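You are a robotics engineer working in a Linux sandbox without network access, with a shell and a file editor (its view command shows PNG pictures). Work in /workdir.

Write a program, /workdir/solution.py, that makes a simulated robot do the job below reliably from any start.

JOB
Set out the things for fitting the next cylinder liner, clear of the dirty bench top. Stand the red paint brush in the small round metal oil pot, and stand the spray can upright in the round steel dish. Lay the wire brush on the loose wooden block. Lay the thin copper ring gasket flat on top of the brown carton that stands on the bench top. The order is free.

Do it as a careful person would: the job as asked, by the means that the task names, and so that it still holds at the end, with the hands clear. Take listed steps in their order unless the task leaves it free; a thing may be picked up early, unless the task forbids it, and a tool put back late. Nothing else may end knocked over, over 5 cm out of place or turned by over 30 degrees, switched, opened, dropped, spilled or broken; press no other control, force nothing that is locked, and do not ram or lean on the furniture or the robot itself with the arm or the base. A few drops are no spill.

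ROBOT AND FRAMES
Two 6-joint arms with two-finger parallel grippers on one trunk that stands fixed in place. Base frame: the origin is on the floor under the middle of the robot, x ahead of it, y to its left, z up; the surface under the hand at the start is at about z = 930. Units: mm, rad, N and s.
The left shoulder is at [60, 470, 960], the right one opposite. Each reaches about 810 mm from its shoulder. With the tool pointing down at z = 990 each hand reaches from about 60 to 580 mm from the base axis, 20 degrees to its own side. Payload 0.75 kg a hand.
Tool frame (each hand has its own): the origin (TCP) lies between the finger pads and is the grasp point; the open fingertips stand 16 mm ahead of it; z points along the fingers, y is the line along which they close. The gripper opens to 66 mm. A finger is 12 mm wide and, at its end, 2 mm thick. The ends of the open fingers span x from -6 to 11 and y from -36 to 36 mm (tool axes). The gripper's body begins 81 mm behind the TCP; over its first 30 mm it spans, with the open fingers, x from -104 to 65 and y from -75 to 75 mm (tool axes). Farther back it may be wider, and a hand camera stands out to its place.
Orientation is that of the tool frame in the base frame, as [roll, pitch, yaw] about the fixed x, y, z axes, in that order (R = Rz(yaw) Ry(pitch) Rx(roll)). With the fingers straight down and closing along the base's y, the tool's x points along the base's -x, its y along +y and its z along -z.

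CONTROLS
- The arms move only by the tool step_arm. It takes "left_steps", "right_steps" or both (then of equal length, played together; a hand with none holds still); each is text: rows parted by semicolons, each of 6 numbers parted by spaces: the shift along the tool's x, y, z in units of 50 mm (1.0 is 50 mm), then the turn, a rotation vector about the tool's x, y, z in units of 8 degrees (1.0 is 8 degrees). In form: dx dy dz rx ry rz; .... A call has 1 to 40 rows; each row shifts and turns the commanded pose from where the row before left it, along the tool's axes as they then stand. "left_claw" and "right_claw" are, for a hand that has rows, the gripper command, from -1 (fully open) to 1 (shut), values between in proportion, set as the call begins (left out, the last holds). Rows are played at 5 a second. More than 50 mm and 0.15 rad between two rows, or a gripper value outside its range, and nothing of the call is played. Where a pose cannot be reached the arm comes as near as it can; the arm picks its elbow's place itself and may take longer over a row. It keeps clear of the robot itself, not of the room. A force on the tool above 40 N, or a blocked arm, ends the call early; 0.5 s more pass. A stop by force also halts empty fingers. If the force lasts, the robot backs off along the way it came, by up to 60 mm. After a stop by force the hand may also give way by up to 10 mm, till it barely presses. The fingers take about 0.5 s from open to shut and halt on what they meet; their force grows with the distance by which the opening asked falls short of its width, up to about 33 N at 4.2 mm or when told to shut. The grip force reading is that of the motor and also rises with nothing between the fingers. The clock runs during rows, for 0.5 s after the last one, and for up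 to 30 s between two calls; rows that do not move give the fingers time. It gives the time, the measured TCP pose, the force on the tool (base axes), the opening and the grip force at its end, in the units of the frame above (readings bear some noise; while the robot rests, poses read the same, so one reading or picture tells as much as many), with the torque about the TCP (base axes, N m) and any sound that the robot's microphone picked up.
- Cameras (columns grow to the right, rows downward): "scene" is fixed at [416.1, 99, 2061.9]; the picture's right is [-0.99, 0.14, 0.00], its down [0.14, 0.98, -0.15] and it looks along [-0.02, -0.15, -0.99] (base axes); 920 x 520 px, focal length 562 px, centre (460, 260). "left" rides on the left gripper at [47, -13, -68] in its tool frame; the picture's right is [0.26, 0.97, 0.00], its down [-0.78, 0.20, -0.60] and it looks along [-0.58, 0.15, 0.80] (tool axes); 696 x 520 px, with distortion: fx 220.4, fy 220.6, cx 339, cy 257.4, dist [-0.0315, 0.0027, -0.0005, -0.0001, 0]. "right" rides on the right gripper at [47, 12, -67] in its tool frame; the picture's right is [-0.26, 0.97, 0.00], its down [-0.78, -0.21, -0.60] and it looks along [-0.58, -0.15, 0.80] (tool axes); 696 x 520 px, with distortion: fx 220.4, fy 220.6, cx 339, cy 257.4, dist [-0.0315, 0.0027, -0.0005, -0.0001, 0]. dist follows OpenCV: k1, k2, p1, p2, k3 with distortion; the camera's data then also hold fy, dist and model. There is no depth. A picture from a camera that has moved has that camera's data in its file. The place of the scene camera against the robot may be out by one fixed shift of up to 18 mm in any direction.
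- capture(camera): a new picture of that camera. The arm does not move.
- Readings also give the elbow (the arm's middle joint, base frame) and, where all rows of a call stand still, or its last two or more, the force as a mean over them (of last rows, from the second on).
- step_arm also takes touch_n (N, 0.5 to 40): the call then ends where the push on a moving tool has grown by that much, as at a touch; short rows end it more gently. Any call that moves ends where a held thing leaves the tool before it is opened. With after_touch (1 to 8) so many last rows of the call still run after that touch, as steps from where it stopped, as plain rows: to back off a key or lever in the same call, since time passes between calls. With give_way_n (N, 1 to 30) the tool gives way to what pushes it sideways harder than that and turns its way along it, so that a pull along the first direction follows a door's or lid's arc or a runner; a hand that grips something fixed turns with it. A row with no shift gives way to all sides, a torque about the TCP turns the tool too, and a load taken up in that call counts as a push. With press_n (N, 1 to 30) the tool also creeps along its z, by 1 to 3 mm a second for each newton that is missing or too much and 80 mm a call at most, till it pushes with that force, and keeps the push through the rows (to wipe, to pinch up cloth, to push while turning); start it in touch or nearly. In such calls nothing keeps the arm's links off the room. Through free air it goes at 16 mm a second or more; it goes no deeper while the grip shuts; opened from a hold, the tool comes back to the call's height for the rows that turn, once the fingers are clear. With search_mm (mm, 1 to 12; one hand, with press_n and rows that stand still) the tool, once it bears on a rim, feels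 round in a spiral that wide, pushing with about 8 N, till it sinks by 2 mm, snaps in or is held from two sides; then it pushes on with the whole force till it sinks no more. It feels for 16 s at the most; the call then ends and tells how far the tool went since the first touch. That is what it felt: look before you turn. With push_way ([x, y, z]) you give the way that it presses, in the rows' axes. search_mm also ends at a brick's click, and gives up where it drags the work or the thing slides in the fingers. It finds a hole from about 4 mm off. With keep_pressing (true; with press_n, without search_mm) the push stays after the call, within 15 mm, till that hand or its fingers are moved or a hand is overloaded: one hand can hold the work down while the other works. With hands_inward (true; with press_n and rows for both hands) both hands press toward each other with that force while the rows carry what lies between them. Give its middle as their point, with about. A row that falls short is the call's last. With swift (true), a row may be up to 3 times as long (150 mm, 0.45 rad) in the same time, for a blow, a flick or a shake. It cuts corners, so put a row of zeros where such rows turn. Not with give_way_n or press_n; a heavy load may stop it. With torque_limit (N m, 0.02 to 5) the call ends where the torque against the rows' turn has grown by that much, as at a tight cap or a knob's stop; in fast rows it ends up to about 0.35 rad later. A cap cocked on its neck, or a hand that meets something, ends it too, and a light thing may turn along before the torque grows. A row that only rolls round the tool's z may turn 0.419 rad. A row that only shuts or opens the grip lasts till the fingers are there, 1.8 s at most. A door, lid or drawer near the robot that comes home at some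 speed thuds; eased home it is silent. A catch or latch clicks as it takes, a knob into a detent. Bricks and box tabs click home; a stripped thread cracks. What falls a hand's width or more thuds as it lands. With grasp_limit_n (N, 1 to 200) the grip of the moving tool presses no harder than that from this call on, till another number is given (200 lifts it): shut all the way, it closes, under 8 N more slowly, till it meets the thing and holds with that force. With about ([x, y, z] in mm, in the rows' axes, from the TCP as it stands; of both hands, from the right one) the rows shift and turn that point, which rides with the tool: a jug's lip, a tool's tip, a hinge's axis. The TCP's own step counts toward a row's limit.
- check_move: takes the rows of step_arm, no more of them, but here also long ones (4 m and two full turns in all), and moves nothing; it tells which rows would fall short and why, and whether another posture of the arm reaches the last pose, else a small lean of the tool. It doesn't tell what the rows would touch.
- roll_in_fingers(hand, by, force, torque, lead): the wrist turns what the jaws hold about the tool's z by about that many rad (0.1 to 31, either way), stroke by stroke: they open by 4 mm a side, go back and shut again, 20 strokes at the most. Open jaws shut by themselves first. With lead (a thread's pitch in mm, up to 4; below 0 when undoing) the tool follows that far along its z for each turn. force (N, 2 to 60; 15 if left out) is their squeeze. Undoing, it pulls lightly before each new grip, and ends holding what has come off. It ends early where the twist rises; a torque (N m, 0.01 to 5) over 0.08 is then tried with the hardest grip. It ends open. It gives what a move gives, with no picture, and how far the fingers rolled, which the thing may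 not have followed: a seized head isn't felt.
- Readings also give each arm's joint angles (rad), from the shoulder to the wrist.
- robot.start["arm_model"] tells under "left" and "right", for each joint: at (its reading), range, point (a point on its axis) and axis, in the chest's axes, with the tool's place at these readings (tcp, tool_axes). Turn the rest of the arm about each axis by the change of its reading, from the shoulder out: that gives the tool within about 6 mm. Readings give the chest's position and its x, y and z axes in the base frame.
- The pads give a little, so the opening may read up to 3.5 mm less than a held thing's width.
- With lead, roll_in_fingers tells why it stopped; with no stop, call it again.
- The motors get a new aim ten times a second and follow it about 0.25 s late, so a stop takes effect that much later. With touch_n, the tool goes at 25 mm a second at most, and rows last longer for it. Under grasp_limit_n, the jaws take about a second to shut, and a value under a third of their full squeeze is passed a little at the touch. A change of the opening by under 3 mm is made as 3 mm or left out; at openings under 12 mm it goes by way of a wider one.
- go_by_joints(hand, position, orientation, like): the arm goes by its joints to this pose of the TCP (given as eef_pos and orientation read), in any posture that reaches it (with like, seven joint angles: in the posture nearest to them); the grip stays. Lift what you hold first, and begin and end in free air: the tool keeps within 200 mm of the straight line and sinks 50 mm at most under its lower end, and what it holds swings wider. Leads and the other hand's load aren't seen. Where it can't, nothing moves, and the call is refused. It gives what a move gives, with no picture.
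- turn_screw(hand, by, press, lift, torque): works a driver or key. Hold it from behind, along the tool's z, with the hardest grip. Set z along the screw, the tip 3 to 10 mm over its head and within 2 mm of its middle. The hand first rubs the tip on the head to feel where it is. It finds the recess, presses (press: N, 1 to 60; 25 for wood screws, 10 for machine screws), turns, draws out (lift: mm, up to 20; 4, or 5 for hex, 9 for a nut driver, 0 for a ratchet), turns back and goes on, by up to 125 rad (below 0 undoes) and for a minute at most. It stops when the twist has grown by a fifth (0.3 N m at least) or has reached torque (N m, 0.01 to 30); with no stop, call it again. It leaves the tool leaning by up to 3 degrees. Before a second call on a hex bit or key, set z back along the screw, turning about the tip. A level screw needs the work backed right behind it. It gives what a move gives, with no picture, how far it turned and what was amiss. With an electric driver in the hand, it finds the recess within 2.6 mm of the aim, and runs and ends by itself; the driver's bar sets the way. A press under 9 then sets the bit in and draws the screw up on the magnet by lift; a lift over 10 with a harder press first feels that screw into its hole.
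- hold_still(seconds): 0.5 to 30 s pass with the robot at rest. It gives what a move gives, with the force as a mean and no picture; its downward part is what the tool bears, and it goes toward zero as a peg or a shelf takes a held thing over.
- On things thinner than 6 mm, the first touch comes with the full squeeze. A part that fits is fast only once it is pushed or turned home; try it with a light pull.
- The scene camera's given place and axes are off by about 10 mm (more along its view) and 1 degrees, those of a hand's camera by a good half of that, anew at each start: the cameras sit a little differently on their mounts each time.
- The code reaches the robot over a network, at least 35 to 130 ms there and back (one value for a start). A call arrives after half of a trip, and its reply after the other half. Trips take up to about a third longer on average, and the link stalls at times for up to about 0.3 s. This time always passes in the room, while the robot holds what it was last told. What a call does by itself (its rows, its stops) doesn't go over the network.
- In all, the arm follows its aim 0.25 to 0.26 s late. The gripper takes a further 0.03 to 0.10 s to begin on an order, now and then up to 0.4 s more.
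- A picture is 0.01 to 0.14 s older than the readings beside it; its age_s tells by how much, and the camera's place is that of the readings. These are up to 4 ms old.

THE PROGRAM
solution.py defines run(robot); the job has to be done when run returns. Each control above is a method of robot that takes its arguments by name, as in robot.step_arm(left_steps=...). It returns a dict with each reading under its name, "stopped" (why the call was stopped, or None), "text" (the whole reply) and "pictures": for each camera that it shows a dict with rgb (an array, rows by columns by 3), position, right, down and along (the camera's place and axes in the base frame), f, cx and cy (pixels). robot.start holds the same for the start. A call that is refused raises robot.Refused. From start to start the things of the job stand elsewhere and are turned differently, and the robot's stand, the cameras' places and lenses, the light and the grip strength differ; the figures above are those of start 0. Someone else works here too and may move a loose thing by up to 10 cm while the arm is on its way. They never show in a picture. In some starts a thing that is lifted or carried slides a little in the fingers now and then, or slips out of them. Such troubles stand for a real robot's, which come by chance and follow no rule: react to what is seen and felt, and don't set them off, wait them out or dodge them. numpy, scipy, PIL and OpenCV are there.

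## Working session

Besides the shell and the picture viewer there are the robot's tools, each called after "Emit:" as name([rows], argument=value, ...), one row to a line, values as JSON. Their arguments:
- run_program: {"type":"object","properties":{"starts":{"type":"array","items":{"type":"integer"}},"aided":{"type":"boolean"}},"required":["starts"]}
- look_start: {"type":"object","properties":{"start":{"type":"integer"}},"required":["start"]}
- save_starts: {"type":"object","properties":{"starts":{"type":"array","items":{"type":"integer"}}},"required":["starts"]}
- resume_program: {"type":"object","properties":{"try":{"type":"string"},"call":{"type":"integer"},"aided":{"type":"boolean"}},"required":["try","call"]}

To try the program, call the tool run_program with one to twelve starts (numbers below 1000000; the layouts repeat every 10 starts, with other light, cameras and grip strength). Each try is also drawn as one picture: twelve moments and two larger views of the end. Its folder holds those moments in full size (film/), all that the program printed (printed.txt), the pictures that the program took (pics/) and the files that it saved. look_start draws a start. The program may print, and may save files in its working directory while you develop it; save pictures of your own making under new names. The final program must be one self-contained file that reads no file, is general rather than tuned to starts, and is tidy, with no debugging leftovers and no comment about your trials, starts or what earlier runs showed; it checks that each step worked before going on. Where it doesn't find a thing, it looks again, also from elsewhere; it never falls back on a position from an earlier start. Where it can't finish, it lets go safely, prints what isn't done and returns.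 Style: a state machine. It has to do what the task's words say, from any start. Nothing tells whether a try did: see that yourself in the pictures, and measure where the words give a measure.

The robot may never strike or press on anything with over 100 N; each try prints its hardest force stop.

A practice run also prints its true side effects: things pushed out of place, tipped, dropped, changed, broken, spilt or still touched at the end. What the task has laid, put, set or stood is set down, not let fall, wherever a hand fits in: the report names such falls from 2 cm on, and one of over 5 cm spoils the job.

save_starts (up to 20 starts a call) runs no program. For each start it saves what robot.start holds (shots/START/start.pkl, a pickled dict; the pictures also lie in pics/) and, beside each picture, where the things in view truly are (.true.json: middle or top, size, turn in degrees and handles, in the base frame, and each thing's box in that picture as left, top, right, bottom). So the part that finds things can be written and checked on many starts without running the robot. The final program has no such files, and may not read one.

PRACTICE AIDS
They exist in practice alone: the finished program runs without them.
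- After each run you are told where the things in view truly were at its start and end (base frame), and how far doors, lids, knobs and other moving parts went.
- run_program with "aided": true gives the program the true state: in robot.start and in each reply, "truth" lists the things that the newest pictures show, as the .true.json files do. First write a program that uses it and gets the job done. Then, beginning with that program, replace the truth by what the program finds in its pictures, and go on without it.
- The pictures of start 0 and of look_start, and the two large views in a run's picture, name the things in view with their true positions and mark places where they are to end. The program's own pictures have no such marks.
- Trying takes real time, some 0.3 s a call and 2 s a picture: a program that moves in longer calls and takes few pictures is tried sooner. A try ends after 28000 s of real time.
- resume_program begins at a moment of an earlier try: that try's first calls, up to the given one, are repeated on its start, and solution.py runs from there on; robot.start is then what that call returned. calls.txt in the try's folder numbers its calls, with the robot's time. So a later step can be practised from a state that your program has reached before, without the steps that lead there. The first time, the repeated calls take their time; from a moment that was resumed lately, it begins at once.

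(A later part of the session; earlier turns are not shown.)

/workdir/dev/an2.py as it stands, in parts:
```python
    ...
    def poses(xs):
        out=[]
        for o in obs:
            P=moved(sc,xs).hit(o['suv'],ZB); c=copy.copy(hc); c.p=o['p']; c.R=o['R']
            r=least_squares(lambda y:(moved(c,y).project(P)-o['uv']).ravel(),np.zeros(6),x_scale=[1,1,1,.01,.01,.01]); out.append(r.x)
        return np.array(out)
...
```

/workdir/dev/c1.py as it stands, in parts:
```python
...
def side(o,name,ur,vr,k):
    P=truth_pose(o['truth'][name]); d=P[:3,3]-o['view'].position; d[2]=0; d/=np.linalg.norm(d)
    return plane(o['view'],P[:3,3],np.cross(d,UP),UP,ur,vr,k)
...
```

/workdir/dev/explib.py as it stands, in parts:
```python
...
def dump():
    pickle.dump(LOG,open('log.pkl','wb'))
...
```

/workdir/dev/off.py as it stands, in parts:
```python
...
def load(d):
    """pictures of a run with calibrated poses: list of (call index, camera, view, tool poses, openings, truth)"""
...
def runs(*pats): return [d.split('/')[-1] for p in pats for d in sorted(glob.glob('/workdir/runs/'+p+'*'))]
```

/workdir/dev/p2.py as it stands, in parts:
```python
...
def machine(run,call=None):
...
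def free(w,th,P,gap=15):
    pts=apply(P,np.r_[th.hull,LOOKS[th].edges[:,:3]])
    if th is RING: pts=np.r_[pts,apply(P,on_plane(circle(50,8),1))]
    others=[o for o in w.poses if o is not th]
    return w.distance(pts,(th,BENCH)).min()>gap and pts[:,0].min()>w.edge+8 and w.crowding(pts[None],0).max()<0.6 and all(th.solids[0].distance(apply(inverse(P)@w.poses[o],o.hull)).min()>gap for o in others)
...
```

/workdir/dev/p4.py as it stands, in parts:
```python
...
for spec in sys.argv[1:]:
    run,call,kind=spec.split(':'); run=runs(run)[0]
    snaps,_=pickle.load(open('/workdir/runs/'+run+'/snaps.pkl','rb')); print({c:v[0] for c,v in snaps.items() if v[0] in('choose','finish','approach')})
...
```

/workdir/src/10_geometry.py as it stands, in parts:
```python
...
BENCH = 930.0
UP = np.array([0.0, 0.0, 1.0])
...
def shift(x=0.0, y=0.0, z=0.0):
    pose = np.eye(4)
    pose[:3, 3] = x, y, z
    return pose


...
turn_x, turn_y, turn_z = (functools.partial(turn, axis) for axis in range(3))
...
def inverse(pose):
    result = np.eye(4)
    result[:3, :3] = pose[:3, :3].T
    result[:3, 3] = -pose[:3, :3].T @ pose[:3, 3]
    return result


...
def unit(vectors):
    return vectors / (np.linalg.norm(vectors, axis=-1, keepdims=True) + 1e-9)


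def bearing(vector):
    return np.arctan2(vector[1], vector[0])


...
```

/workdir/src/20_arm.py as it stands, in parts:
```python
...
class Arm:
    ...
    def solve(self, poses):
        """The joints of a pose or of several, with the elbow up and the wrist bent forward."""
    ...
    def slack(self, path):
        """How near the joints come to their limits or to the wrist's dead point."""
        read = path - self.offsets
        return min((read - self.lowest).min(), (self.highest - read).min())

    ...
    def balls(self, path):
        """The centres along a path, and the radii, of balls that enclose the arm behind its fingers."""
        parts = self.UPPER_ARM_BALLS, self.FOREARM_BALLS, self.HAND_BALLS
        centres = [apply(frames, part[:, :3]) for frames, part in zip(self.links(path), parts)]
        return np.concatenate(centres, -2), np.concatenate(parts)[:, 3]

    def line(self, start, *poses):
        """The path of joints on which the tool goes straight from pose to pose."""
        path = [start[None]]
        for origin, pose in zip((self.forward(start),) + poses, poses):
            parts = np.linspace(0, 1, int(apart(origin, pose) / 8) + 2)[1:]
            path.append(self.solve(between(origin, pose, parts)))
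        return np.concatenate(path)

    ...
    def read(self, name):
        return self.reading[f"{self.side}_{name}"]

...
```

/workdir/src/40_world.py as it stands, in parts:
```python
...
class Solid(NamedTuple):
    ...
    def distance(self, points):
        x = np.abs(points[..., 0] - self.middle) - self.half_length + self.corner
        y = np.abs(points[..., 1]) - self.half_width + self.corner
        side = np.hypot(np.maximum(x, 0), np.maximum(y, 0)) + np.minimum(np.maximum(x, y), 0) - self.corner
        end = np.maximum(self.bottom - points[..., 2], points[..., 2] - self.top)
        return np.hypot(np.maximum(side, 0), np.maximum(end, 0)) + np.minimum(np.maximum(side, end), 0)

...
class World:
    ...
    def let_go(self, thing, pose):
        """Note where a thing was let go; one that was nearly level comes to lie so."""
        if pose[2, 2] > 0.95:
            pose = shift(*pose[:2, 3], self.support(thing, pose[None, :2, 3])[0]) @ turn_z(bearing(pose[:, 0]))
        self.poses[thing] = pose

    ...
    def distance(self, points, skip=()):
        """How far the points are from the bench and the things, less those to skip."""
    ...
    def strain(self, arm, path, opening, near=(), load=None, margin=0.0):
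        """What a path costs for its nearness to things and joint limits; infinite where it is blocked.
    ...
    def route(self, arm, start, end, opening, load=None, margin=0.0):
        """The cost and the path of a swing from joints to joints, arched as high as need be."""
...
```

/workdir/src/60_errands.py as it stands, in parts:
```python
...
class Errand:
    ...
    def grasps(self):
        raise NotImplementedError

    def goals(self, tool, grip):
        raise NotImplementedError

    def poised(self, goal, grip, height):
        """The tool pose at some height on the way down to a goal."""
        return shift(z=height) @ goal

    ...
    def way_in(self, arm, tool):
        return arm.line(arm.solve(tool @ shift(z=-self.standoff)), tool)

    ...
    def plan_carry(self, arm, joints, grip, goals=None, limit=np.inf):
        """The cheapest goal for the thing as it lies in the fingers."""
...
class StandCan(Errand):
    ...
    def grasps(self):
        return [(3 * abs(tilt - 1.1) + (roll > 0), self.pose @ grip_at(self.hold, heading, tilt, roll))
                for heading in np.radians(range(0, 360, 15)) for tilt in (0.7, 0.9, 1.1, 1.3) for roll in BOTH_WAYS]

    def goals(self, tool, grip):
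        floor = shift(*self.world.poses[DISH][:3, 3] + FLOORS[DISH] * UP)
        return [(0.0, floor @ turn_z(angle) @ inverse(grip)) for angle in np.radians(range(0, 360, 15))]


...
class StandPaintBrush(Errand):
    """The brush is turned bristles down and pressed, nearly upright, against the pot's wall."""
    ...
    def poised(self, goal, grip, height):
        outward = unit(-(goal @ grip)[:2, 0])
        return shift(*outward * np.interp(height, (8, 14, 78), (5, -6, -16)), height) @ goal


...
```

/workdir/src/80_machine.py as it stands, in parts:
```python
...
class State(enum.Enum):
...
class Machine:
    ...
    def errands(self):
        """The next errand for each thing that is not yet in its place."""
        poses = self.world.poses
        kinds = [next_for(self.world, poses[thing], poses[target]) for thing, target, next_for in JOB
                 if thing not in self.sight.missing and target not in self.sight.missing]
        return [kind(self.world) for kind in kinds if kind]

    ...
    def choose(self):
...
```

View /workdir/dev/h.png

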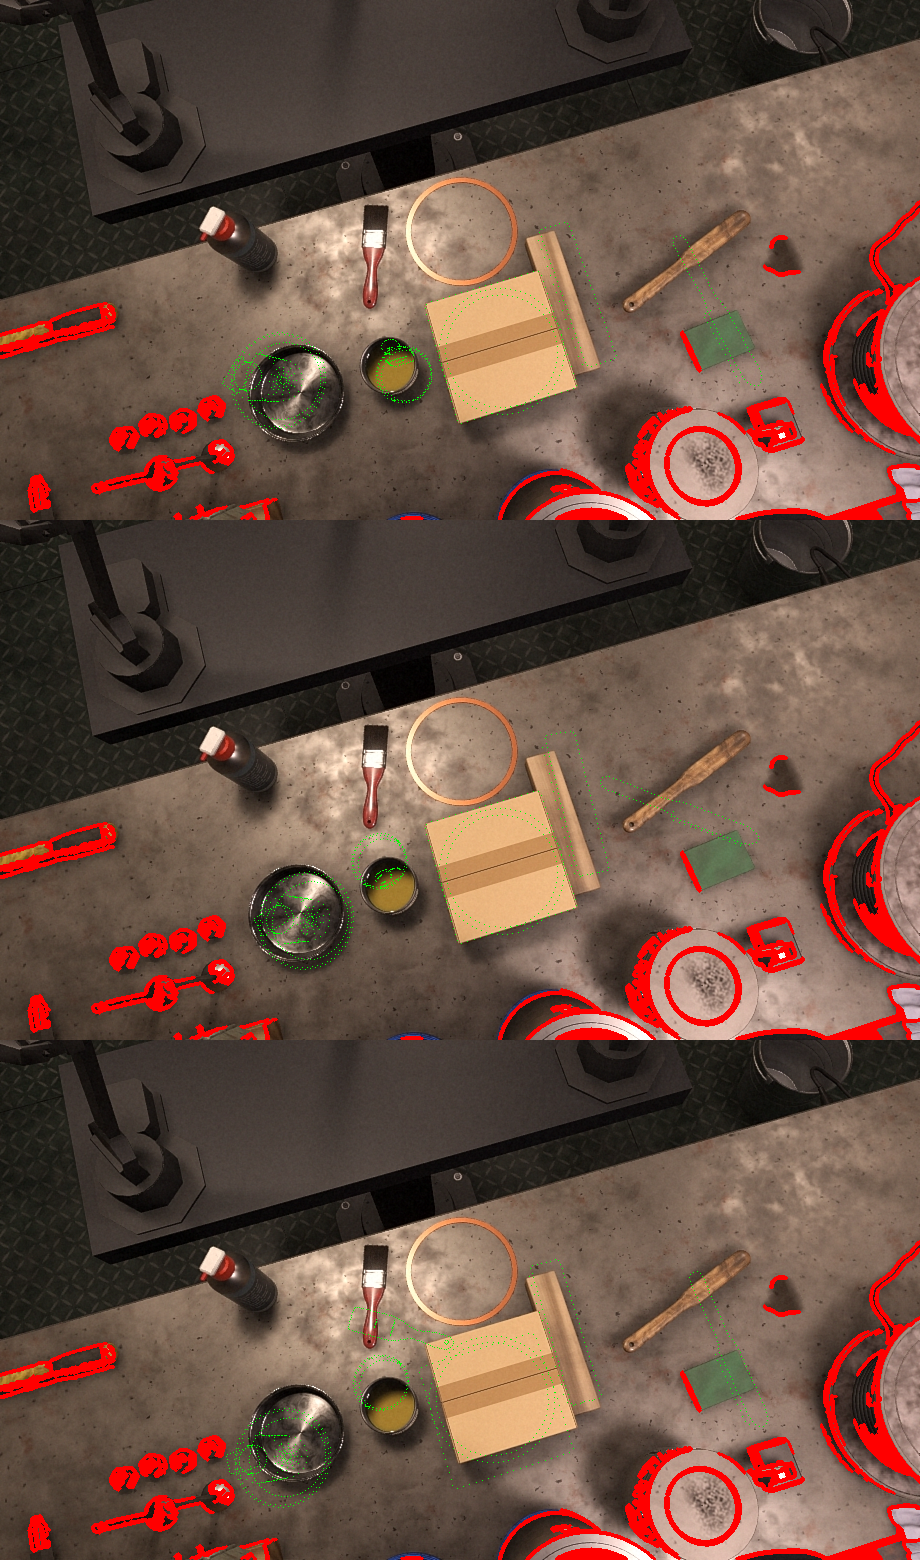

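```bash
cd /workdir && sed -i "s|run=runs(run)\[0\]|run=run.replace('/','_start')|" dev/p4.py && python3 dev/p4.py 017/34::LayWireBrush 017/31::StandPaintBrush
```

```text
{45: 'approach', 73: 'approach', 90: 'approach', 117: 'approach', 134: 'approach', 147: 'approach', 175: 'finish'}
017/34::LayWireBrush {'carton': ([535.0, 155.0, 930.0], 0), 'wooden block': ([495.0, 271.0, 930.0], 180), 'oil pot': ([526.0, -19.0, 930.0], 0), 'steel dish': ([495.0, -189.0, 930.0], 0), 'spray can': ([494.0, -187.0, 944.0], 26), 'wire brush': ([480.0, 467.0, 930.0], -119), 'copper ring': ([532.0, 150.0, 1000.0], -2), 'paint brush': ([502.0, -17.0, 1023.0], 6)}
   left cost 2.1 slack 0.72/0.69 strain inf room -40 fingers 36 goal slacks [0.36 0.37] carry inf reach inf
   left cost 2.1 slack 0.73/0.69 strain inf room -18 fingers 30 goal slacks [0.36 0.37] carry inf reach 8.3
   left cost 1.6 slack 0.78/0.77 strain inf room -16 fingers 62 goal slacks [0.42 0.42] carry inf reach 0.4
   left cost 1.6 slack 0.79/0.77 strain inf room -4 fingers 56 goal slacks [0.42 0.43] carry inf reach 0.0
   left cost 1.0 slack 0.86/0.79 strain 1.7 room 18 fingers 81 goal slacks [0.49 0.5 ] carry inf reach 0.0
   left cost 1.0 slack 0.87/0.79 strain 1.1 room 20 fingers 75 goal slacks [0.67 0.68] carry inf reach 0.0
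   left cost 0.5 slack 0.95/0.74 strain 0.0 room 46 fingers 96 goal slacks [0.29 0.3 ] carry inf reach 0.0
   left cost 0.5 slack 0.95/0.74 strain 0.0 room 41 fingers 89 goal slacks [0.9  0.91] carry inf reach 0.0
   left cost 0.0 slack 0.85/0.62 strain 0.0 room 57 fingers 110 goal slacks [0.55 0.56] carry inf reach 0.0
   left cost 0.0 slack 0.84/0.62 strain 0.0 room 57 fingers 105 goal slacks [0.62 0.62] carry inf reach 0.0
   left cost 0.5 slack 0.69/0.46 strain 0.0 room 41 fingers 120 goal slacks [0.81 0.82] carry inf reach 0.0
   left cost 0.5 slack 0.69/0.46 strain 0.0 room 45 fingers 117 goal slacks [0.28 0.28] carry inf reach 0.0
   left cost 1.0 slack 0.52/0.29 strain 1.1 room 20 fingers 122 goal slacks [0.68 0.69] carry inf reach 0.0
   left cost 1.0 slack 0.52/0.29 strain 4.0 room 11 fingers 121 goal slacks [0.43 0.44] carry inf reach 0.0
   left cost 1.6 slack 0.35/0.12 strain inf room -4 fingers 121 goal slacks [0.41 0.42] carry inf reach 0.5
   left cost 1.6 slack 0.35/0.12 strain inf room -26 fingers 119 goal slacks [0.4  0.41] carry inf reach 0.5
   left cost 2.1 slack 0.19/-0.03 strain inf room -15 fingers 119 goal slacks [0.32 0.33] carry inf reach inf
   left cost 2.1 slack 0.19/-0.03 strain inf room -29 fingers 118 goal slacks [0.32 0.33] carry inf reach inf
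{45: 'approach', 71: 'approach', 99: 'approach', 115: 'approach', 143: 'approach', 163: 'approach', 175: 'finish'}
017/31::StandPaintBrush {'carton': ([638.0, 45.0, 930.0], -1), 'wooden block': ([599.0, 163.0, 930.0], -1), 'oil pot': ([616.0, -129.0, 930.0], 0), 'steel dish': ([609.0, -282.0, 930.0], 0), 'spray can': ([610.0, -277.0, 944.0], 160), 'wire brush': ([614.0, 168.0, 970.0], 180), 'copper ring': ([631.0, 47.0, 1000.0], -3), 'paint brush': ([446.0, -25.0, 930.0], 158)}
   left cost 3.3 slack 0.39/0.39 strain inf room -6 fingers 41 goal slacks [-0.3 -0.3] carry inf reach 0.0
   left cost 3.3 slack -0.01/-0.03 strain inf room -93 fingers 41 goal slacks [-0.31 -0.31] carry inf reach inf
   left cost 3.3 slack 0.38/0.38 strain 6.0 room 7 fingers 43 goal slacks [-0.3 -0.3] carry inf reach 0.0
   left cost 3.3 slack -0.03/-0.05 strain inf room -146 fingers 43 goal slacks [-0.31 -0.31] carry inf reach inf
   left cost 2.5 slack 0.17/0.17 strain 7.5 room 23 fingers 43 goal slacks [-0.27 -0.27] carry inf reach 3.6
   left cost 2.5 slack 0.08/0.08 strain 12.1 room 32 fingers 45 goal slacks [-0.27 -0.27] carry inf reach 5.7
   right cost 3.3 slack 0.27/0.27 strain inf room -6 fingers 41 goal slacks [0.16 0.19] carry inf reach 3.6
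   right cost 3.3 slack 0.27/0.25 strain 10.2 room 7 fingers 43 goal slacks [0.17 0.21] carry inf reach 4.2
   right cost 2.5 slack 0.17/-0.13 strain inf room 23 fingers 43 goal slacks [0.33 0.35] carry inf reach inf
   right cost 2.5 slack 0.14/-0.26 strain inf room 32 fingers 45 goal slacks [0.3  0.34] carry inf reach inf
```

```bash
cd /workdir && cat > dev/p5.py <<'EOF'
__name__='x'; exec(open('/workdir/dev/p2.py').read())
m=machine('017_start31',175); w=m.world; e=StandPaintBrush(w); arm=m.arms[1]
print(arm.upper,arm.fore,arm.hand,arm.crank,arm.lowest,arm.highest)
for cost,tool in e.grasps():
    q=arm.solve(tool)
    if arm.slack(q)>0.2 and w.strain(arm,e.way_in(arm,tool),e.opening,(e.thing,BENCH))<np.inf:
        print(q); grip=inverse(tool)@e.pose; load=(e.thing,grip); near=(e.thing,e.target,BENCH)
        inward=unit((arm.shoulder - tool[:3, 3]) * [1, 1, 0])
        for slope in (0,.8):
            lifted=shift(*82*(UP+slope*inward))@tool; lift=arm.line(q,lifted); print('lift',arm.slack(lift),w.strain(arm,lift,18,near,load),lift[-1])
        for c,goal in e.goals(tool,grip):
            g=arm.solve(goal)
            if arm.slack(g)>0:
                way=e.way_in(arm,goal); ce,ra=arm.balls(way); lower=arm.line(arm.solve(e.poised(goal,grip,78)),goal)
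                print('  ',g,'way %.1f slack %.2f room %.0f'%(w.strain(arm,way,40,near),arm.slack(way),(w.distance(ce)-ra).min()),'lower %.1f slack %.2f'%(w.strain(arm,lower,18,near,load),arm.slack(lower)),'route %.1f'%w.route(arm,lift[-1],lower[0],18,load)[0])
EOF
python3 dev/p5.py
```

```text
305.8879206506854 299.96409785172625 199.70801185731133 0.19588045098724682 [-2.9  -1.72  0.45 -2.9   0.2  -2.9 ] [2.9  1.12 2.69 2.9  2.13 2.9 ]
[ 1.03  0.85  0.8  -0.79  1.4   1.52]
lift -0.027884648853421512 inf [ 1.03  0.9   0.43 -0.78  1.63  1.29]
lift 0.26868343198097844 7.828743559844896 [ 1.06  0.52  1.12 -0.79  1.44  1.53]
   [ 0.67  1.    1.08 -2.64  1.37  2.55] way inf slack 0.12 room -94 lower inf slack 0.12 route 1.1
   [ 0.44  0.98  1.11  2.68  1.36 -2.61] way inf slack 0.13 room -94 lower inf slack 0.13 route inf
   [ 0.39  1.08  0.92  2.49  1.42 -2.32] way inf slack 0.04 room -94 lower inf slack 0.04 route inf
   [ 0.79  1.04  1.08 -2.53  1.68  2.3 ] way inf slack 0.02 room -122 lower inf slack 0.08 route 6.2
   [ 0.73  0.92  1.32 -2.69  1.66  2.59] way inf slack 0.15 room -120 lower inf slack 0.15 route 6.1
   [ 0.38  0.91  1.36  2.72  1.66 -2.65] way inf slack 0.16 room -122 lower inf slack 0.21 route inf
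   [ 0.32  1.01  1.14  2.56  1.68 -2.36] way inf slack 0.05 room -122 lower inf slack 0.11 route inf
   [ 0.71  1.1   0.87 -2.46  1.43  2.26] way inf slack 0.02 room -94 lower inf slack 0.02 route 1.5
```

```bash
cd /workdir && cat dev/off.py | head -120; grep -h "find m" runs/01[4-7]*/notes.txt | awk '$5>25' | cut -c1-140
```

```text
import sys,pickle,glob,json,time
src=''.join(open(f).read() for f in sorted(glob.glob('/workdir/src/*.py'))); exec(src)
np.set_printoptions(precision=2,suppress=True,linewidth=200)
class Rb: pass
def load(d):
    """pictures of a run with calibrated poses: list of (call index, camera, view, tool poses, openings, truth)"""
    d=glob.glob('/workdir/runs/'+d+'*')[0]
    L=pickle.load(open(d+'/log.pkl','rb')); C=pickle.load(open(d+'/cal.pkl','rb'))
    r=Rb(); r.start=L[0][2]; arms={s:Arm(r,s) for s in('left','right')}; out=[]; known={}
    for s,a in arms.items(): a.offsets,a.mount,a.lens=C['arms'][s]
    for i,(n,k,rep) in enumerate(L):
        if 'left_eef_pos' in rep:
            for a in arms.values(): a.reading=rep
        for t in rep.get('truth',[]) or []: known[t['name']]=t
        for c,p in rep.get('pictures',{}).items():
            v=View(p); v=v.at(C['scene']) if c=='scene' else v.at(arms[c].camera_pose(arms[c].read_joints(),arms[c].offsets,arms[c].mount))
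            out.append(dict(i=i,cam=c,view=v,tool={s:a.pose for s,a in arms.items()},q={s:a.joints for s,a in arms.items()},w={s:a.opening for s,a in arms.items()},truth=dict(known)))
    return out,arms
def plane(view,o,u,v,ur,vr,k=4,grid=10):
    U,V=np.meshgrid(np.arange(ur[0],ur[1],1/k),np.arange(vr[1],vr[0],-1/k))
    im=sample(view.rgb,view.project(np.array(o)+U[...,None]*np.array(u)+V[...,None]*np.array(v)),cv2.INTER_CUBIC)
    im=(255*(im/255)**0.7).astype(np.uint8)
    for a in range(int(np.ceil(ur[0]/grid))*grid,ur[1],grid):
        for b in range(int(np.ceil(vr[0]/grid))*grid,vr[1],grid):
            cv2.circle(im,(int((a-ur[0])*k),int((vr[1]-b)*k)),1,(0,255,0) if a and b%50 else (0,255,255),-1)
        if a%(2*grid)==0: cv2.putText(im,str(a),(int((a-ur[0])*k)-8,10),0,0.35,(255,255,0),1)
    for b in range(int(np.ceil(vr[0]/grid))*grid,vr[1],grid):
        if b%(2*grid)==0: cv2.putText(im,str(b),(0,int((vr[1]-b)*k)+3),0,0.35,(255,255,0),1)
    return im
def show(rows,f='/workdir/dev/h.png'):
    def pad(i,h,w): return cv2.copyMakeBorder(i,0,h-i.shape[0],0,w-i.shape[1],0)
    R=[np.hstack([pad(i,max(j.shape[0] for j in r),i.shape[1]) for i in r]) for r in rows]
    cv2.imwrite(f,np.vstack([pad(r,r.shape[0],max(x.shape[1] for x in R)) for r in R])[:,:,::-1])
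exec(open('/workdir/dev/truthsight.py').read().split('class Sight')[0])
def load_true(run):
    """as load, with the transform from the true frame into the calibrated one"""
    O,arms=load(run); R=pickle.load(open('/workdir/dev/rows_%s.pkl'%run,'rb'))
    P=np.array([r['tool'][:3,3] for r in R]); Q=np.array([r['true_tool'][:3,3] for r in R])
    s=least_squares(lambda x:(apply(shift(x[0],x[1],0)@turn_z(x[2]),Q)-P).ravel(),np.zeros(3),loss='soft_l1'); G=shift(s.x[0],s.x[1],0)@turn_z(s.x[2])
    return O,arms,G
def shot(n):
    s=pickle.load(open('/workdir/shots/%d/start.pkl'%n,'rb')); T={t['name']:t for t in json.load(open('/workdir/shots/%d/pics/000_scene.true.json'%n))['things']}
    return s,T
def draw(im,v,th,P,col=(0,255,0)):
    pr=LOOKS[th].edges; eye=(inverse(P)@np.r_[v.position,1])[:3]; rays=unit(eye-pr[:,:3]); a=unit(np.cross(pr[:,3:6],rays))
    pts=pr[:,:3]+pr[:,9:10]*a*np.sign((a*pr[:,6:9]).sum(-1,keepdims=True)+1e-9); sd=(rays*pr[:,6:9]).sum(-1); ok=(sd>pr[:,10])&(sd<pr[:,11])
    k=im.shape[0]/v.rgb.shape[0]
    for x,y in (v.project(apply(P,pts[ok]))+0.5)*k-0.5: cv2.circle(im,(int(round(x)),int(round(y))),1 if k>1.5 else 0,col,-1)
def held(run,name):
    """pairs of hand views (after closing, after the carry) in the tool frame, with the record of in_hand"""
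    d=sorted(glob.glob('/workdir/runs/'+run+'*'),key=len)[0]; L=pickle.load(open(d+'/log.pkl','rb')); C=pickle.load(open(d+'/cal.pkl','rb')); out=[]
    for i,(n,k,r) in enumerate(L):
        if 'in_hand' in r and r['in_hand']['thing']==name:
            cam=k['camera']; j=max(j for j in range(i) if L[j][0]=='capture' and L[j][1]['camera']==cam)
            off,mount,lens=C['arms'][cam]; V=[View(L[x][2]['pictures'][cam]).at(from_vector(mount)@lens) for x in(j,i)]
            known={}
            for e in L[:i+1]:
                for t in e[2].get('truth',[]) or []: known[t['name']]=t
            out.append(dict(r['in_hand'],A=V[0],B=V[1],i=i,run=run,cam=cam,mark=r['mark'],truth=known,w=[e[2][cam+'_grip_width'] for e in L[:i] if cam+'_grip_width' in e[2]][-1]))
    return out
BYNAME={t.name:t for t in THINGS}
class Replay:
    """the sight as it stood at a call of a logged run"""
    def __init__(s,run):
        d=sorted(glob.glob('/workdir/runs/'+run+'*'),key=len)[0]; s.L=L=pickle.load(open(d+'/log.pkl','rb')); s.C=C=pickle.load(open(d+'/cal.pkl','rb'))
        s.r=r=Rb(); r.start=L[0][2]; s.arms={k:Arm(r,k) for k in('left','right')}
        for k,a in s.arms.items(): a.offsets,a.mount,a.lens=C['arms'][k]
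        s.w=World(); s.cal=Calibration(r,list(s.arms.values())); s.cal.given=C['scene']; s.S=Sight(r,list(s.arms.values()),s.cal,s.w)
        s.caps=[i for i,e in enumerate(L) if e[0]=='capture']; s.done=0
    def goto(s,i):
        for a in s.arms.values(): a.reading=[e[2] for e in s.L[:i+1] if 'left_joint angles' in e[2]][-1]
        s.truth={}
        for e in s.L[:i+1]:
            for t in e[2].get('truth',[]) or []: s.truth[t['name']]=t
        rec=s.L[i][2]; f=(rec.get('finds') or [rec.get('in_hand')])[0]
        if f: s.w.poses={BYNAME[k]:v for k,v in f['poses'].items()}; s.w.edge=f.get('edge',s.w.edge)
    def pic(s,i):
        cam=s.L[i][1]['camera']; s.r.capture=lambda camera:s.L[i][2]
        return s.S.picture(s.arms.get(cam))
    def pics(s,i):
        if not s.done:
            s.done=1
            for j in s.caps:
                if s.L[j][2]['mark'][0] in('calibrate','survey') and j<50: s.goto(j); s.pic(j)
        s.goto(i); cam=s.L[i][1]['camera']
        return [s.pic(i)] if cam=='scene' else [s.pic(i-1),s.pic(i)]
    def desc(s,th,P):
        t=s.truth.get(TNAME[th]); c=apply(P,[0,0,(199 if th is CAN else th.height)/2])[0]
        return '%s %s yaw %d tilt %d'%(th.name,c.round().astype(int).tolist(),np.degrees(bearing(P[:,0])),np.degrees(np.arccos(min(P[2,2],1))))+(' ERR %s true yaw %s tilt %s'%((c-t['centre']).round().astype(int).tolist(),t['yaw'],t['tilt']) if t else '')
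    def view(s,pics,th,poses,k=2,half=170):
        ims=[]
        for p in pics:
            im=cv2.resize((255*(p.view.rgb/255)**0.7).astype(np.uint8),None,fx=k,fy=k,interpolation=cv2.INTER_CUBIC)
            hid=cv2.resize((p.robot.heights>0).astype(np.uint8),None,fx=k,fy=k,interpolation=0); cv2.drawContours(im,cv2.findContours(hid,1,1)[0],-1,(0,128,255),1)
            for P,c in zip(poses,[(0,255,0),(255,0,255),(255,255,0)]): draw(im,p.view,th,P,c)
            if p.view.focal[0]>400:
                x,y=np.clip(p.view.project(poses[0][:3,3]),half,[920-half,520-half]).astype(int); im=im[(y-half)*k:(y+half)*k,(x-half)*k:(x+half)*k]
            ims.append(im)
        return ims
def gauge(L):
    """the rigid move from the true frame into the calibrated one, from the finds of the resting things"""
    T={}; P=[]; Q=[]
    for i,e in enumerate(L):
        for t in e[2].get('truth',[]) or []: T[t['name']]=t
        for f in e[2].get('finds',[]):
            th=BYNAME[f['thing']]
            if i>=44 and f['merit']>0.15 and f['pose'][2,2]>0.9999 and th is not CAN and TNAME[th] in T:
                P.append(f['pose'][:3,3]); Q.append(truth_pose(T[TNAME[th]])[:3,3])
    P,Q=np.array(P),np.array(Q)
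    s=least_squares(lambda x:(apply(shift(x[0],x[1],0)@turn_z(x[2]),Q)-P)[:,:2].ravel(),np.zeros(3),loss='cauchy')
    return shift(s.x[0],s.x[1],0)@turn_z(s.x[2])
def true_pose(R,th):
    t=R.truth[TNAME[th]]; P=truth_pose(t)
    if th is CAN and t['tilt']<20: P=P@turn_z(np.radians(t['yaw']))
    return R.G@P
_init=Replay.__init__
def _i(s,run):
    _init(s,run); s.G=gauge(s.L); s.run=run
Replay.__init__=_i
def runs(*pats): return [d.split('/')[-1] for p in pats for d in sorted(glob.glob('/workdir/runs/'+p+'*'))]
    find m 0.27 moved 27 wire brush [448, 492, 950] yaw -34 tilt 0  ERR [2, -6, 0] true yaw -34.0 tilt 0 z [930.0, 970.0]
    find m 0.14 moved 88 wire brush [421, 563, 978] yaw -34 tilt 86  ERR [-4, -26, 28] true yaw -37.0 tilt 0 z [930.0, 970.0]
    find m 0.24 moved 38 wire brush [424, 589, 950] yaw -36 tilt 0  ERR [-1, 0, 0] true yaw -37.0 tilt 0 z [930.0, 970.0]
    find m 0.49 moved 111 copper ring [456, 206, 978] yaw 144 tilt 29  ERR [1, -2, 0] true yaw -4.0 tilt 30 z [913.0, 1043.0]
    find m 0.00 moved 387 copper ring [800, 363, 931] yaw 0 tilt 0  ERR [630, 148, 39] true yaw 9.0 tilt 38 z [826.0, 959.0]
    find m 0.07 moved 873 copper ring [734, -635, 1000] yaw -86 tilt 46  ERR [564, -850, 108] true yaw 9.0 tilt 38 z [826.0, 959.0]
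    find m 0.13 moved 29 copper ring [742, -610, 1010] yaw -100 tilt 56  ERR [572, -826, 118] true yaw 9.0 tilt 38 z [825.0, 959.0]
    find m 0.26 moved 65 paint brush [510, -13, 992] yaw -159 tilt 139  ERR [2, -2, -1] true yaw -160.0 tilt 40 z [930.0, 1055.0]
    find m 0.33 moved 65 paint brush [439, -27, 996] yaw 1 tilt 135  ERR [-1, -2, 4] true yaw 1.0 tilt 141 z [931.0, 1054.0]
    find m 0.22 moved 68 paint brush [448, -50, 993] yaw 38 tilt 56  ERR [-1, -4, 1] true yaw 41.0 tilt 141 z [931.0, 1054.0]
    find m 0.20 moved 29 wooden block [496, 273, 950] yaw 179 tilt 0  ERR [-4, 3, 0] true yaw 0.0 tilt 0 z [930.0, 970.0]
    find m 0.22 moved 36 wire brush [482, 472, 950] yaw -118 tilt 0  ERR [-6, 4, 0] true yaw -119.0 tilt 0 z [930.0, 970.0]
    find m 0.66 moved 26 copper ring [326, 153, 931] yaw 0 tilt 0  ERR [-4, 3, 0] true yaw -90.0 tilt 0 z [930.0, 932.0]
    find m 0.31 moved 66 paint brush [502, 2, 994] yaw -39 tilt 137  ERR [-7, 4, 2] true yaw -39.0 tilt 141 z [931.0, 1054.0]
    find m 0.29 moved 65 paint brush [510, -13, 992] yaw -158 tilt 139  ERR [2, -3, -1] true yaw -159.0 tilt 40 z [930.0, 1055.0]
    find m 0.21 moved 104 paint brush [431, -23, 936] yaw 0 tilt 0  ERR [-11, -4, -56] true yaw -7.0 tilt 140 z [931.0, 1054.0]
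    find m 0.58 moved 119 paint brush [449, -11, 993] yaw -20 tilt 138  ERR [1, -3, -1] true yaw -21.0 tilt 139 z [931.0, 1056.0]
    find m 0.00 moved 156 oil pot [580, 95, 960] yaw 0 tilt 0  ERR [101, 119, 0] true yaw -63.0 tilt 0 z [930.0, 990.0]
    find m 0.27 moved 50 paint brush [450, -6, 1011] yaw -38 tilt 97  ERR [-20, 16, 16] true yaw -24.0 tilt 179 z [987.0, 1004.0]
    find m 0.06 moved 82 spray can [374, -423, 1030] yaw -9 tilt 0  ERR [-64, -41, 0] true yaw 167.0 tilt 0 z [930.0, 1129.0]
    find m 0.18 moved 79 spray can [445, -384, 1030] yaw 133 tilt 0  ERR [7, -2, 0] true yaw 167.0 tilt 0 z [930.0, 1129.0]
    find m 0.03 moved 70 spray can [393, -430, 1030] yaw 87 tilt 0  ERR [-45, -48, 0] true yaw 167.0 tilt 0 z [930.0, 1129.0]
    find m 0.05 moved 68 spray can [387, -419, 1030] yaw 108 tilt 0  ERR [-51, -37, 0] true yaw 167.0 tilt 0 z [930.0, 1129.0]
    find m 0.18 moved 67 spray can [445, -384, 1030] yaw 133 tilt 0  ERR [7, -2, 0] true yaw 167.0 tilt 0 z [930.0, 1129.0]
    find m 0.07 moved 80 spray can [375, -421, 1030] yaw 96 tilt 0  ERR [-63, -39, 0] true yaw 167.0 tilt 0 z [930.0, 1129.0]
    find m 0.18 moved 79 spray can [445, -384, 1030] yaw 133 tilt 0  ERR [7, -2, 0] true yaw 167.0 tilt 0 z [930.0, 1129.0]
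    find m 0.07 moved 79 spray can [375, -421, 1030] yaw 95 tilt 0  ERR [-63, -39, 0] true yaw 167.0 tilt 0 z [930.0, 1129.0]
    find m 0.18 moved 80 spray can [444, -384, 1030] yaw 133 tilt 0  ERR [6, -2, 0] true yaw 167.0 tilt 0 z [930.0, 1129.0]
    find m 0.00 moved 46 oil pot [597, -156, 960] yaw 0 tilt 0  ERR [12, -46, 0] true yaw 108.0 tilt 0 z [930.0, 990.0]
    find m 0.00 moved 46 oil pot [595, -156, 960] yaw 0 tilt 0  ERR [10, -46, 0] true yaw 108.0 tilt 0 z [930.0, 990.0]
    find m 0.27 moved 51 paint brush [482, -140, 936] yaw 5 tilt 0  ERR [1, -7, -32] true yaw 15.0 tilt 22 z [928.0, 1007.0]
    find m 0.16 moved 26 steel dish [588, -351, 951] yaw 0 tilt 0  ERR [-3, 2, 0] true yaw -97.0 tilt 0 z [930.0, 972.0]
    find m 0.20 moved 29 spray can [408, -452, 1030] yaw 133 tilt 0  ERR [-1, -1, 0] true yaw -5.0 tilt 0 z [930.0, 1129.0]
    find m 0.34 moved 27 paint brush [329, -282, 936] yaw -98 tilt 0  ERR [-1, 0, 0] true yaw -99.0 tilt 0 z [930.0, 943.0]
    find m 0.01 moved 142 oil pot [575, -69, 960] yaw 0 tilt 0  ERR [-115, 89, 0] true yaw -8.0 tilt 0 z [930.0, 990.0]
    find m 0.01 moved 129 oil pot [591, -69, 960] yaw 0 tilt 0  ERR [-99, 89, 0] true yaw -8.0 tilt 0 z [930.0, 990.0]
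    find m 0.01 moved 132 oil pot [588, -69, 960] yaw 0 tilt 0  ERR [-102, 89, 0] true yaw -8.0 tilt 0 z [930.0, 990.0]
    find m 0.01 moved 131 oil pot [589, -69, 960] yaw 0 tilt 0  ERR [-101, 89, 0] true yaw -8.0 tilt 0 z [930.0, 990.0]
    find m 0.01 moved 132 oil pot [587, -69, 960] yaw 0 tilt 0  ERR [-103, 89, 0] true yaw -8.0 tilt 0 z [930.0, 990.0]
    find m 0.01 moved 129 oil pot [591, -69, 960] yaw 0 tilt 0  ERR [-99, 89, 0] true yaw -8.0 tilt 0 z [930.0, 990.0]
    find m 0.01 moved 126 oil pot [601, -65, 960] yaw 0 tilt 0  ERR [-89, 93, 0] true yaw -8.0 tilt 0 z [930.0, 990.0]
    find m 0.01 moved 142 oil pot [575, -69, 960] yaw 0 tilt 0  ERR [-115, 89, 0] true yaw -8.0 tilt 0 z [930.0, 990.0]
    find m 0.01 moved 143 oil pot [574, -68, 960] yaw 0 tilt 0  ERR [-116, 90, 0] true yaw -8.0 tilt 0 z [930.0, 990.0]
    find m 0.01 moved 133 oil pot [587, -69, 960] yaw 0 tilt 0  ERR [-103, 89, 0] true yaw -8.0 tilt 0 z [930.0, 990.0]
    find m 0.13 moved 65 wire brush [541, 155, 992] yaw -8 tilt 77  ERR [-6, -22, 2] true yaw -2.0 tilt 0 z [970.0, 1010.0]
    find m 0.19 moved 70 wire brush [539, 180, 990] yaw 0 tilt 0  ERR [-8, 3, 0] true yaw -2.0 tilt 0 z [970.0, 1010.0]
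    find m 0.01 moved 172 oil pot [480, 150, 960] yaw 0 tilt 0  ERR [-8, 165, 0] true yaw 155.0 tilt 0 z [930.0, 990.0]
    find m 0.19 moved 124 paint brush [454, -40, 994] yaw 36 tilt 57  ERR [-5, -6, 2] true yaw 32.0 tilt 141 z [931.0, 1054.0]
    find m 0.37 moved 86 wire brush [535, 339, 950] yaw 104 tilt 0  ERR [1, -4, 0] true yaw 106.0 tilt 0 z [930.0, 970.0]
    find m 0.23 moved 69 paint brush [578, -121, 994] yaw -15 tilt 123  ERR [-7, -4, 2] true yaw -15.0 tilt 141 z [931.0, 1053.0]
    find m 0.26 moved 28 wooden block [497, 272, 950] yaw 0 tilt 0  ERR [-3, 2, 0] true yaw 0.0 tilt 0 z [930.0, 970.0]
    find m 0.23 moved 31 wire brush [481, 471, 950] yaw -118 tilt 0  ERR [-7, 3, 0] true yaw -119.0 tilt 0 z [930.0, 970.0]
    find m 0.62 moved 29 copper ring [326, 151, 931] yaw 0 tilt 0  ERR [-4, 1, 0] true yaw -90.0 tilt 0 z [930.0, 932.0]
    find m -1.00 moved 999 carton NOT FOUND
    find m 0.44 moved 76 paint brush [353, -261, 936] yaw -9 tilt 0  ERR [-2, -2, 0] true yaw -9.0 tilt 0 z [930.0, 943.0]
    find m 0.40 moved 32 carton [646, 62, 965] yaw 90 tilt 0  ERR [6, 12, 0] true yaw -90.0 tilt 0 z [930.0, 1000.0]
    find m 0.21 moved 31 wooden block [590, 214, 950] yaw -1 tilt 0  ERR [6, 11, 0] true yaw 178.0 tilt 0 z [930.0, 970.0]
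    find m 0.11 moved 36 oil pot [586, -100, 960] yaw 0 tilt 0  ERR [8, 13, 0] true yaw 108.0 tilt 0 z [930.0, 990.0]
    find m 0.09 moved 43 steel dish [661, -280, 951] yaw 0 tilt 0  ERR [9, 17, 0] true yaw 165.0 tilt 0 z [930.0, 972.0]
    find m 0.21 moved 44 spray can [452, -372, 1030] yaw 138 tilt 0  ERR [13, 15, 0] true yaw 178.0 tilt 0 z [930.0, 1129.0]
    find m 0.64 moved 33 copper ring [407, 22, 931] yaw 0 tilt 0  ERR [8, 10, 0] true yaw 0.0 tilt 0 z [930.0, 932.0]
    find m 0.40 moved 37 paint brush [407, -153, 936] yaw 32 tilt 0  ERR [9, 10, 0] true yaw 32.0 tilt 0 z [930.0, 943.0]
    find m 0.50 moved 90 paint brush [446, -25, 936] yaw 158 tilt 0  ERR [-1, -5, 0] true yaw 159.0 tilt 0 z [930.0, 943.0]
    find m 0.48 moved 48 carton [552, 148, 965] yaw 89 tilt 0  ERR [12, -2, 0] true yaw -90.0 tilt 0 z [930.0, 1000.0]
    find m 0.29 moved 48 wooden block [550, 295, 950] yaw -2 tilt 0  ERR [11, -2, 0] true yaw 177.0 tilt 0 z [930.0, 970.0]
    find m 0.19 moved 44 oil pot [583, -29, 960] yaw 0 tilt 0  ERR [11, -1, 0] true yaw 106.0 tilt 0 z [930.0, 990.0]
    find m 0.15 moved 45 steel dish [519, -193, 951] yaw 0 tilt 0  ERR [14, -2, 0] true yaw -81.0 tilt 0 z [930.0, 972.0]
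    find m 0.09 moved 42 spray can [273, -302, 1030] yaw 138 tilt 0  ERR [14, 1, 0] true yaw -1.0 tilt 0 z [930.0, 1129.0]
    find m 0.18 moved 58 wire brush [464, 524, 950] yaw -5 tilt 0  ERR [11, -4, 0] true yaw -6.0 tilt 0 z [930.0, 970.0]
    find m 0.63 moved 49 copper ring [342, 148, 931] yaw 0 tilt 0  ERR [12, -2, 0] true yaw -90.0 tilt 0 z [930.0, 932.0]
    find m 0.13 moved 46 paint brush [338, -171, 936] yaw 104 tilt 0  ERR [13, -3, 0] true yaw 104.0 tilt 0 z [930.0, 943.0]
    find m 0.21 moved 26 paint brush [527, -40, 1022] yaw -1 tilt 87  ERR [-3, -1, 0] true yaw 16.0 tilt 94 z [934.0, 1110.0]
    find m 0.41 moved 35 carton [537, 154, 965] yaw 0 tilt 0  ERR [-3, 4, 0] true yaw -90.0 tilt 0 z [930.0, 1000.0]
    find m 0.27 moved 37 wooden block [496, 274, 950] yaw -179 tilt 0  ERR [-4, 4, 0] true yaw 0.0 tilt 0 z [930.0, 970.0]
    find m 0.20 moved 35 oil pot [534, -18, 960] yaw 0 tilt 0  ERR [-2, 6, 0] true yaw -42.0 tilt 0 z [930.0, 990.0]
    find m 0.18 moved 39 steel dish [500, -186, 951] yaw 0 tilt 0  ERR [-1, 7, 0] true yaw -95.0 tilt 0 z [930.0, 972.0]
    find m 0.18 moved 37 spray can [355, -336, 1030] yaw 5 tilt 0  ERR [2, 6, 0] true yaw -146.0 tilt 0 z [930.0, 1129.0]
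    find m 0.24 moved 27 wire brush [476, 462, 950] yaw -118 tilt 0  ERR [-12, -6, 0] true yaw -119.0 tilt 0 z [930.0, 970.0]
    find m 0.35 moved 40 copper ring [327, 153, 931] yaw 0 tilt 0  ERR [-3, 3, 0] true yaw -90.0 tilt 0 z [930.0, 932.0]
    find m 0.37 moved 41 paint brush [340, -72, 936] yaw -111 tilt 0  ERR [0, 6, 0] true yaw -112.0 tilt 0 z [930.0, 943.0]
    find m 0.31 moved 94 paint brush [378, 8, 936] yaw -110 tilt 0  ERR [-4, 3, 0] true yaw -111.0 tilt 0 z [930.0, 943.0]
    find m 0.44 moved 56 copper ring [274, 1, 931] yaw 0 tilt 0  ERR [3, 0, 0] true yaw -92.0 tilt 0 z [930.0, 932.0]
    find m 0.17 moved 31 spray can [447, -382, 1030] yaw 132 tilt 0  ERR [8, 5, 0] true yaw 178.0 tilt 0 z [930.0, 1129.0]
    find m 0.41 moved 27 paint brush [402, -158, 936] yaw 32 tilt 0  ERR [4, 5, 0] true yaw 32.0 tilt 0 z [930.0, 943.0]
    find m 0.20 moved 27 wire brush [532, 117, 990] yaw 8 tilt 0  ERR [-2, 0, 0] true yaw 8.0 tilt 0 z [970.0, 1010.0]
    find m 0.63 moved 63 paint brush [334, -65, 936] yaw -24 tilt 0  ERR [-2, -1, 0] true yaw -24.0 tilt 0 z [930.0, 943.0]
```

```bash
cd /workdir && cat > dev/p6.py <<'EOF'
# planning after a push of the thing whose errand was chosen: p6.py seed reps runs
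__name__='x'; exec(open('/workdir/dev/p2.py').read())
rng=np.random.default_rng(int(sys.argv[1])); fails=collections.Counter(); tot=collections.Counter(); shifts=collections.Counter()
kinds=[k for k in sys.argv[3:] if k[0].isalpha()] or ['StandPaintBrush','LayWireBrush','StandCan','DrawRingOut']
for run in runs(*[k for k in sys.argv[3:] if k[0].isdigit()]):
    snaps,_=pickle.load(open('/workdir/runs/'+run+'/snaps.pkl','rb')); first={}
    for c in sorted(snaps):
        if snaps[c][0]=='approach':
            n=type(machine(run,c).errand).__name__
            first.setdefault(n,c)
    for kind in kinds:
        if kind not in first: first[kind]=min(first.values())
        for rep in range(int(sys.argv[2])):
            m=machine(run,first[kind]); w=m.world; w.shoulders=np.array([a.shoulder for a in m.arms]); th=globals()[kind].thing; m.tries.clear()
            for _ in range(60):
                a=rng.uniform(0,2*np.pi); d=rng.uniform(60,100)
                P=shift(d*np.cos(a),d*np.sin(a))@w.poses[th]@turn_z(rng.uniform(-.15,.15))
                if free(w,th,P,8): w.poses[th]=P; break
            else: continue
            tot[kind]+=1; line=''; allerr=m.errands; m.errands=lambda:[e for e in allerr() if e.thing is th and e.needed]; start=dict(w.poses)
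            for step in range(5):
                if not m.errands() or m.choose() is not State.APPROACH: break
                e,p=m.errand,m.plan; grip=inverse(p.tool)@e.pose; c=e.plan_carry(p.arm,p.arm.solve(p.tool),grip); w.let_go(e.thing,c.tool@grip)
                line+=' %s/%s %.0f'%(type(e).__name__,p.arm.side[0],p.cost)
            bad=bool(m.errands()); fails[kind]+=bad; shifts[kind]+='Shift' in line
            if bad or 'Shift' in line or '-v' in sys.argv:
                print(run,kind,rep,'FAIL' if bad else 'ok',line,P[:2,3].round().tolist(),round(np.degrees(bearing(P[:,0]))),'edge %.0f'%w.edge,flush=True)
                pickle.dump(({t.name:p for t,p in start.items()},run),open('/tmp/fail_%s_%s_%d.pkl'%(run,kind,rep),'wb'))
print('total',dict(tot),'fails',dict(fails),'shifts',dict(shifts))
EOF
(time python3 dev/p6.py 1 6 017 > /tmp/a.txt 2>&1) 2>&1 | grep real & python3 dev/p6.py 2 6 016 015 > /tmp/b.txt 2>&1; wait; cat /tmp/a.txt /tmp/b.txt
```

```text
real	6m25.334s
017_start31 StandPaintBrush 0 FAIL  [453.0, -41.0] 152 edge 318
017_start31 StandPaintBrush 1 FAIL  [442.0, -39.0] 154 edge 318
017_start31 LayWireBrush 1 FAIL  [677.0, 376.0] 111 edge 318
017_start31 LayWireBrush 2 FAIL  [689.0, 377.0] 118 edge 318
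017_start31 LayWireBrush 3 FAIL  [677.0, 358.0] 106 edge 318
017_start32 StandPaintBrush 5 FAIL  [383.0, -148.0] 110 edge 227
017_start34 StandPaintBrush 2 FAIL  [417.0, -35.0] -119 edge 217
017_start34 StandPaintBrush 3 FAIL  [382.0, -3.0] -107 edge 217
017_start34 StandPaintBrush 4 FAIL  [382.0, -11.0] -113 edge 217
017_start36 LayWireBrush 0 FAIL  [647.0, 375.0] -78 edge 327
total {'StandPaintBrush': 60, 'LayWireBrush': 60, 'StandCan': 60, 'DrawRingOut': 38} fails {'StandPaintBrush': 6, 'LayWireBrush': 4, 'StandCan': 0, 'DrawRingOut': 0} shifts {'StandPaintBrush': 0, 'LayWireBrush': 0, 'StandCan': 0, 'DrawRingOut': 0}
016_start21 StandPaintBrush 0 FAIL  [421.0, -39.0] 166 edge 319
016_start21 StandPaintBrush 1 FAIL  [450.0, -53.0] 157 edge 319
016_start21 StandPaintBrush 3 FAIL  [476.0, -74.0] 164 edge 319
016_start21 StandPaintBrush 5 FAIL  [458.0, -51.0] 162 edge 319
016_start21 LayWireBrush 1 FAIL  [657.0, 430.0] 109 edge 319
016_start21 LayWireBrush 5 FAIL  [666.0, 390.0] 101 edge 319
016_start22 StandPaintBrush 5 FAIL  [392.0, -120.0] 100 edge 224
016_start24 StandPaintBrush 5 FAIL  [408.0, -49.0] -112 edge 217
016_start26 LayWireBrush 0 FAIL  [655.0, 449.0] -84 edge 326
016_start26 LayWireBrush 3 FAIL  [641.0, 483.0] -77 edge 326
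016_start26 LayWireBrush 5 FAIL  [655.0, 457.0] -74 edge 326
Traceback (most recent call last):
  File "/workdir/dev/p6.py", line 9, in <module>
    n=type(machine(run,c).errand).__name__
           ~~~~~~~^^^^^^^
  File "<string>", line 15, in machine
_pickle.UnpicklingError: NEWOBJ class argument must be a type, not NoneType
```

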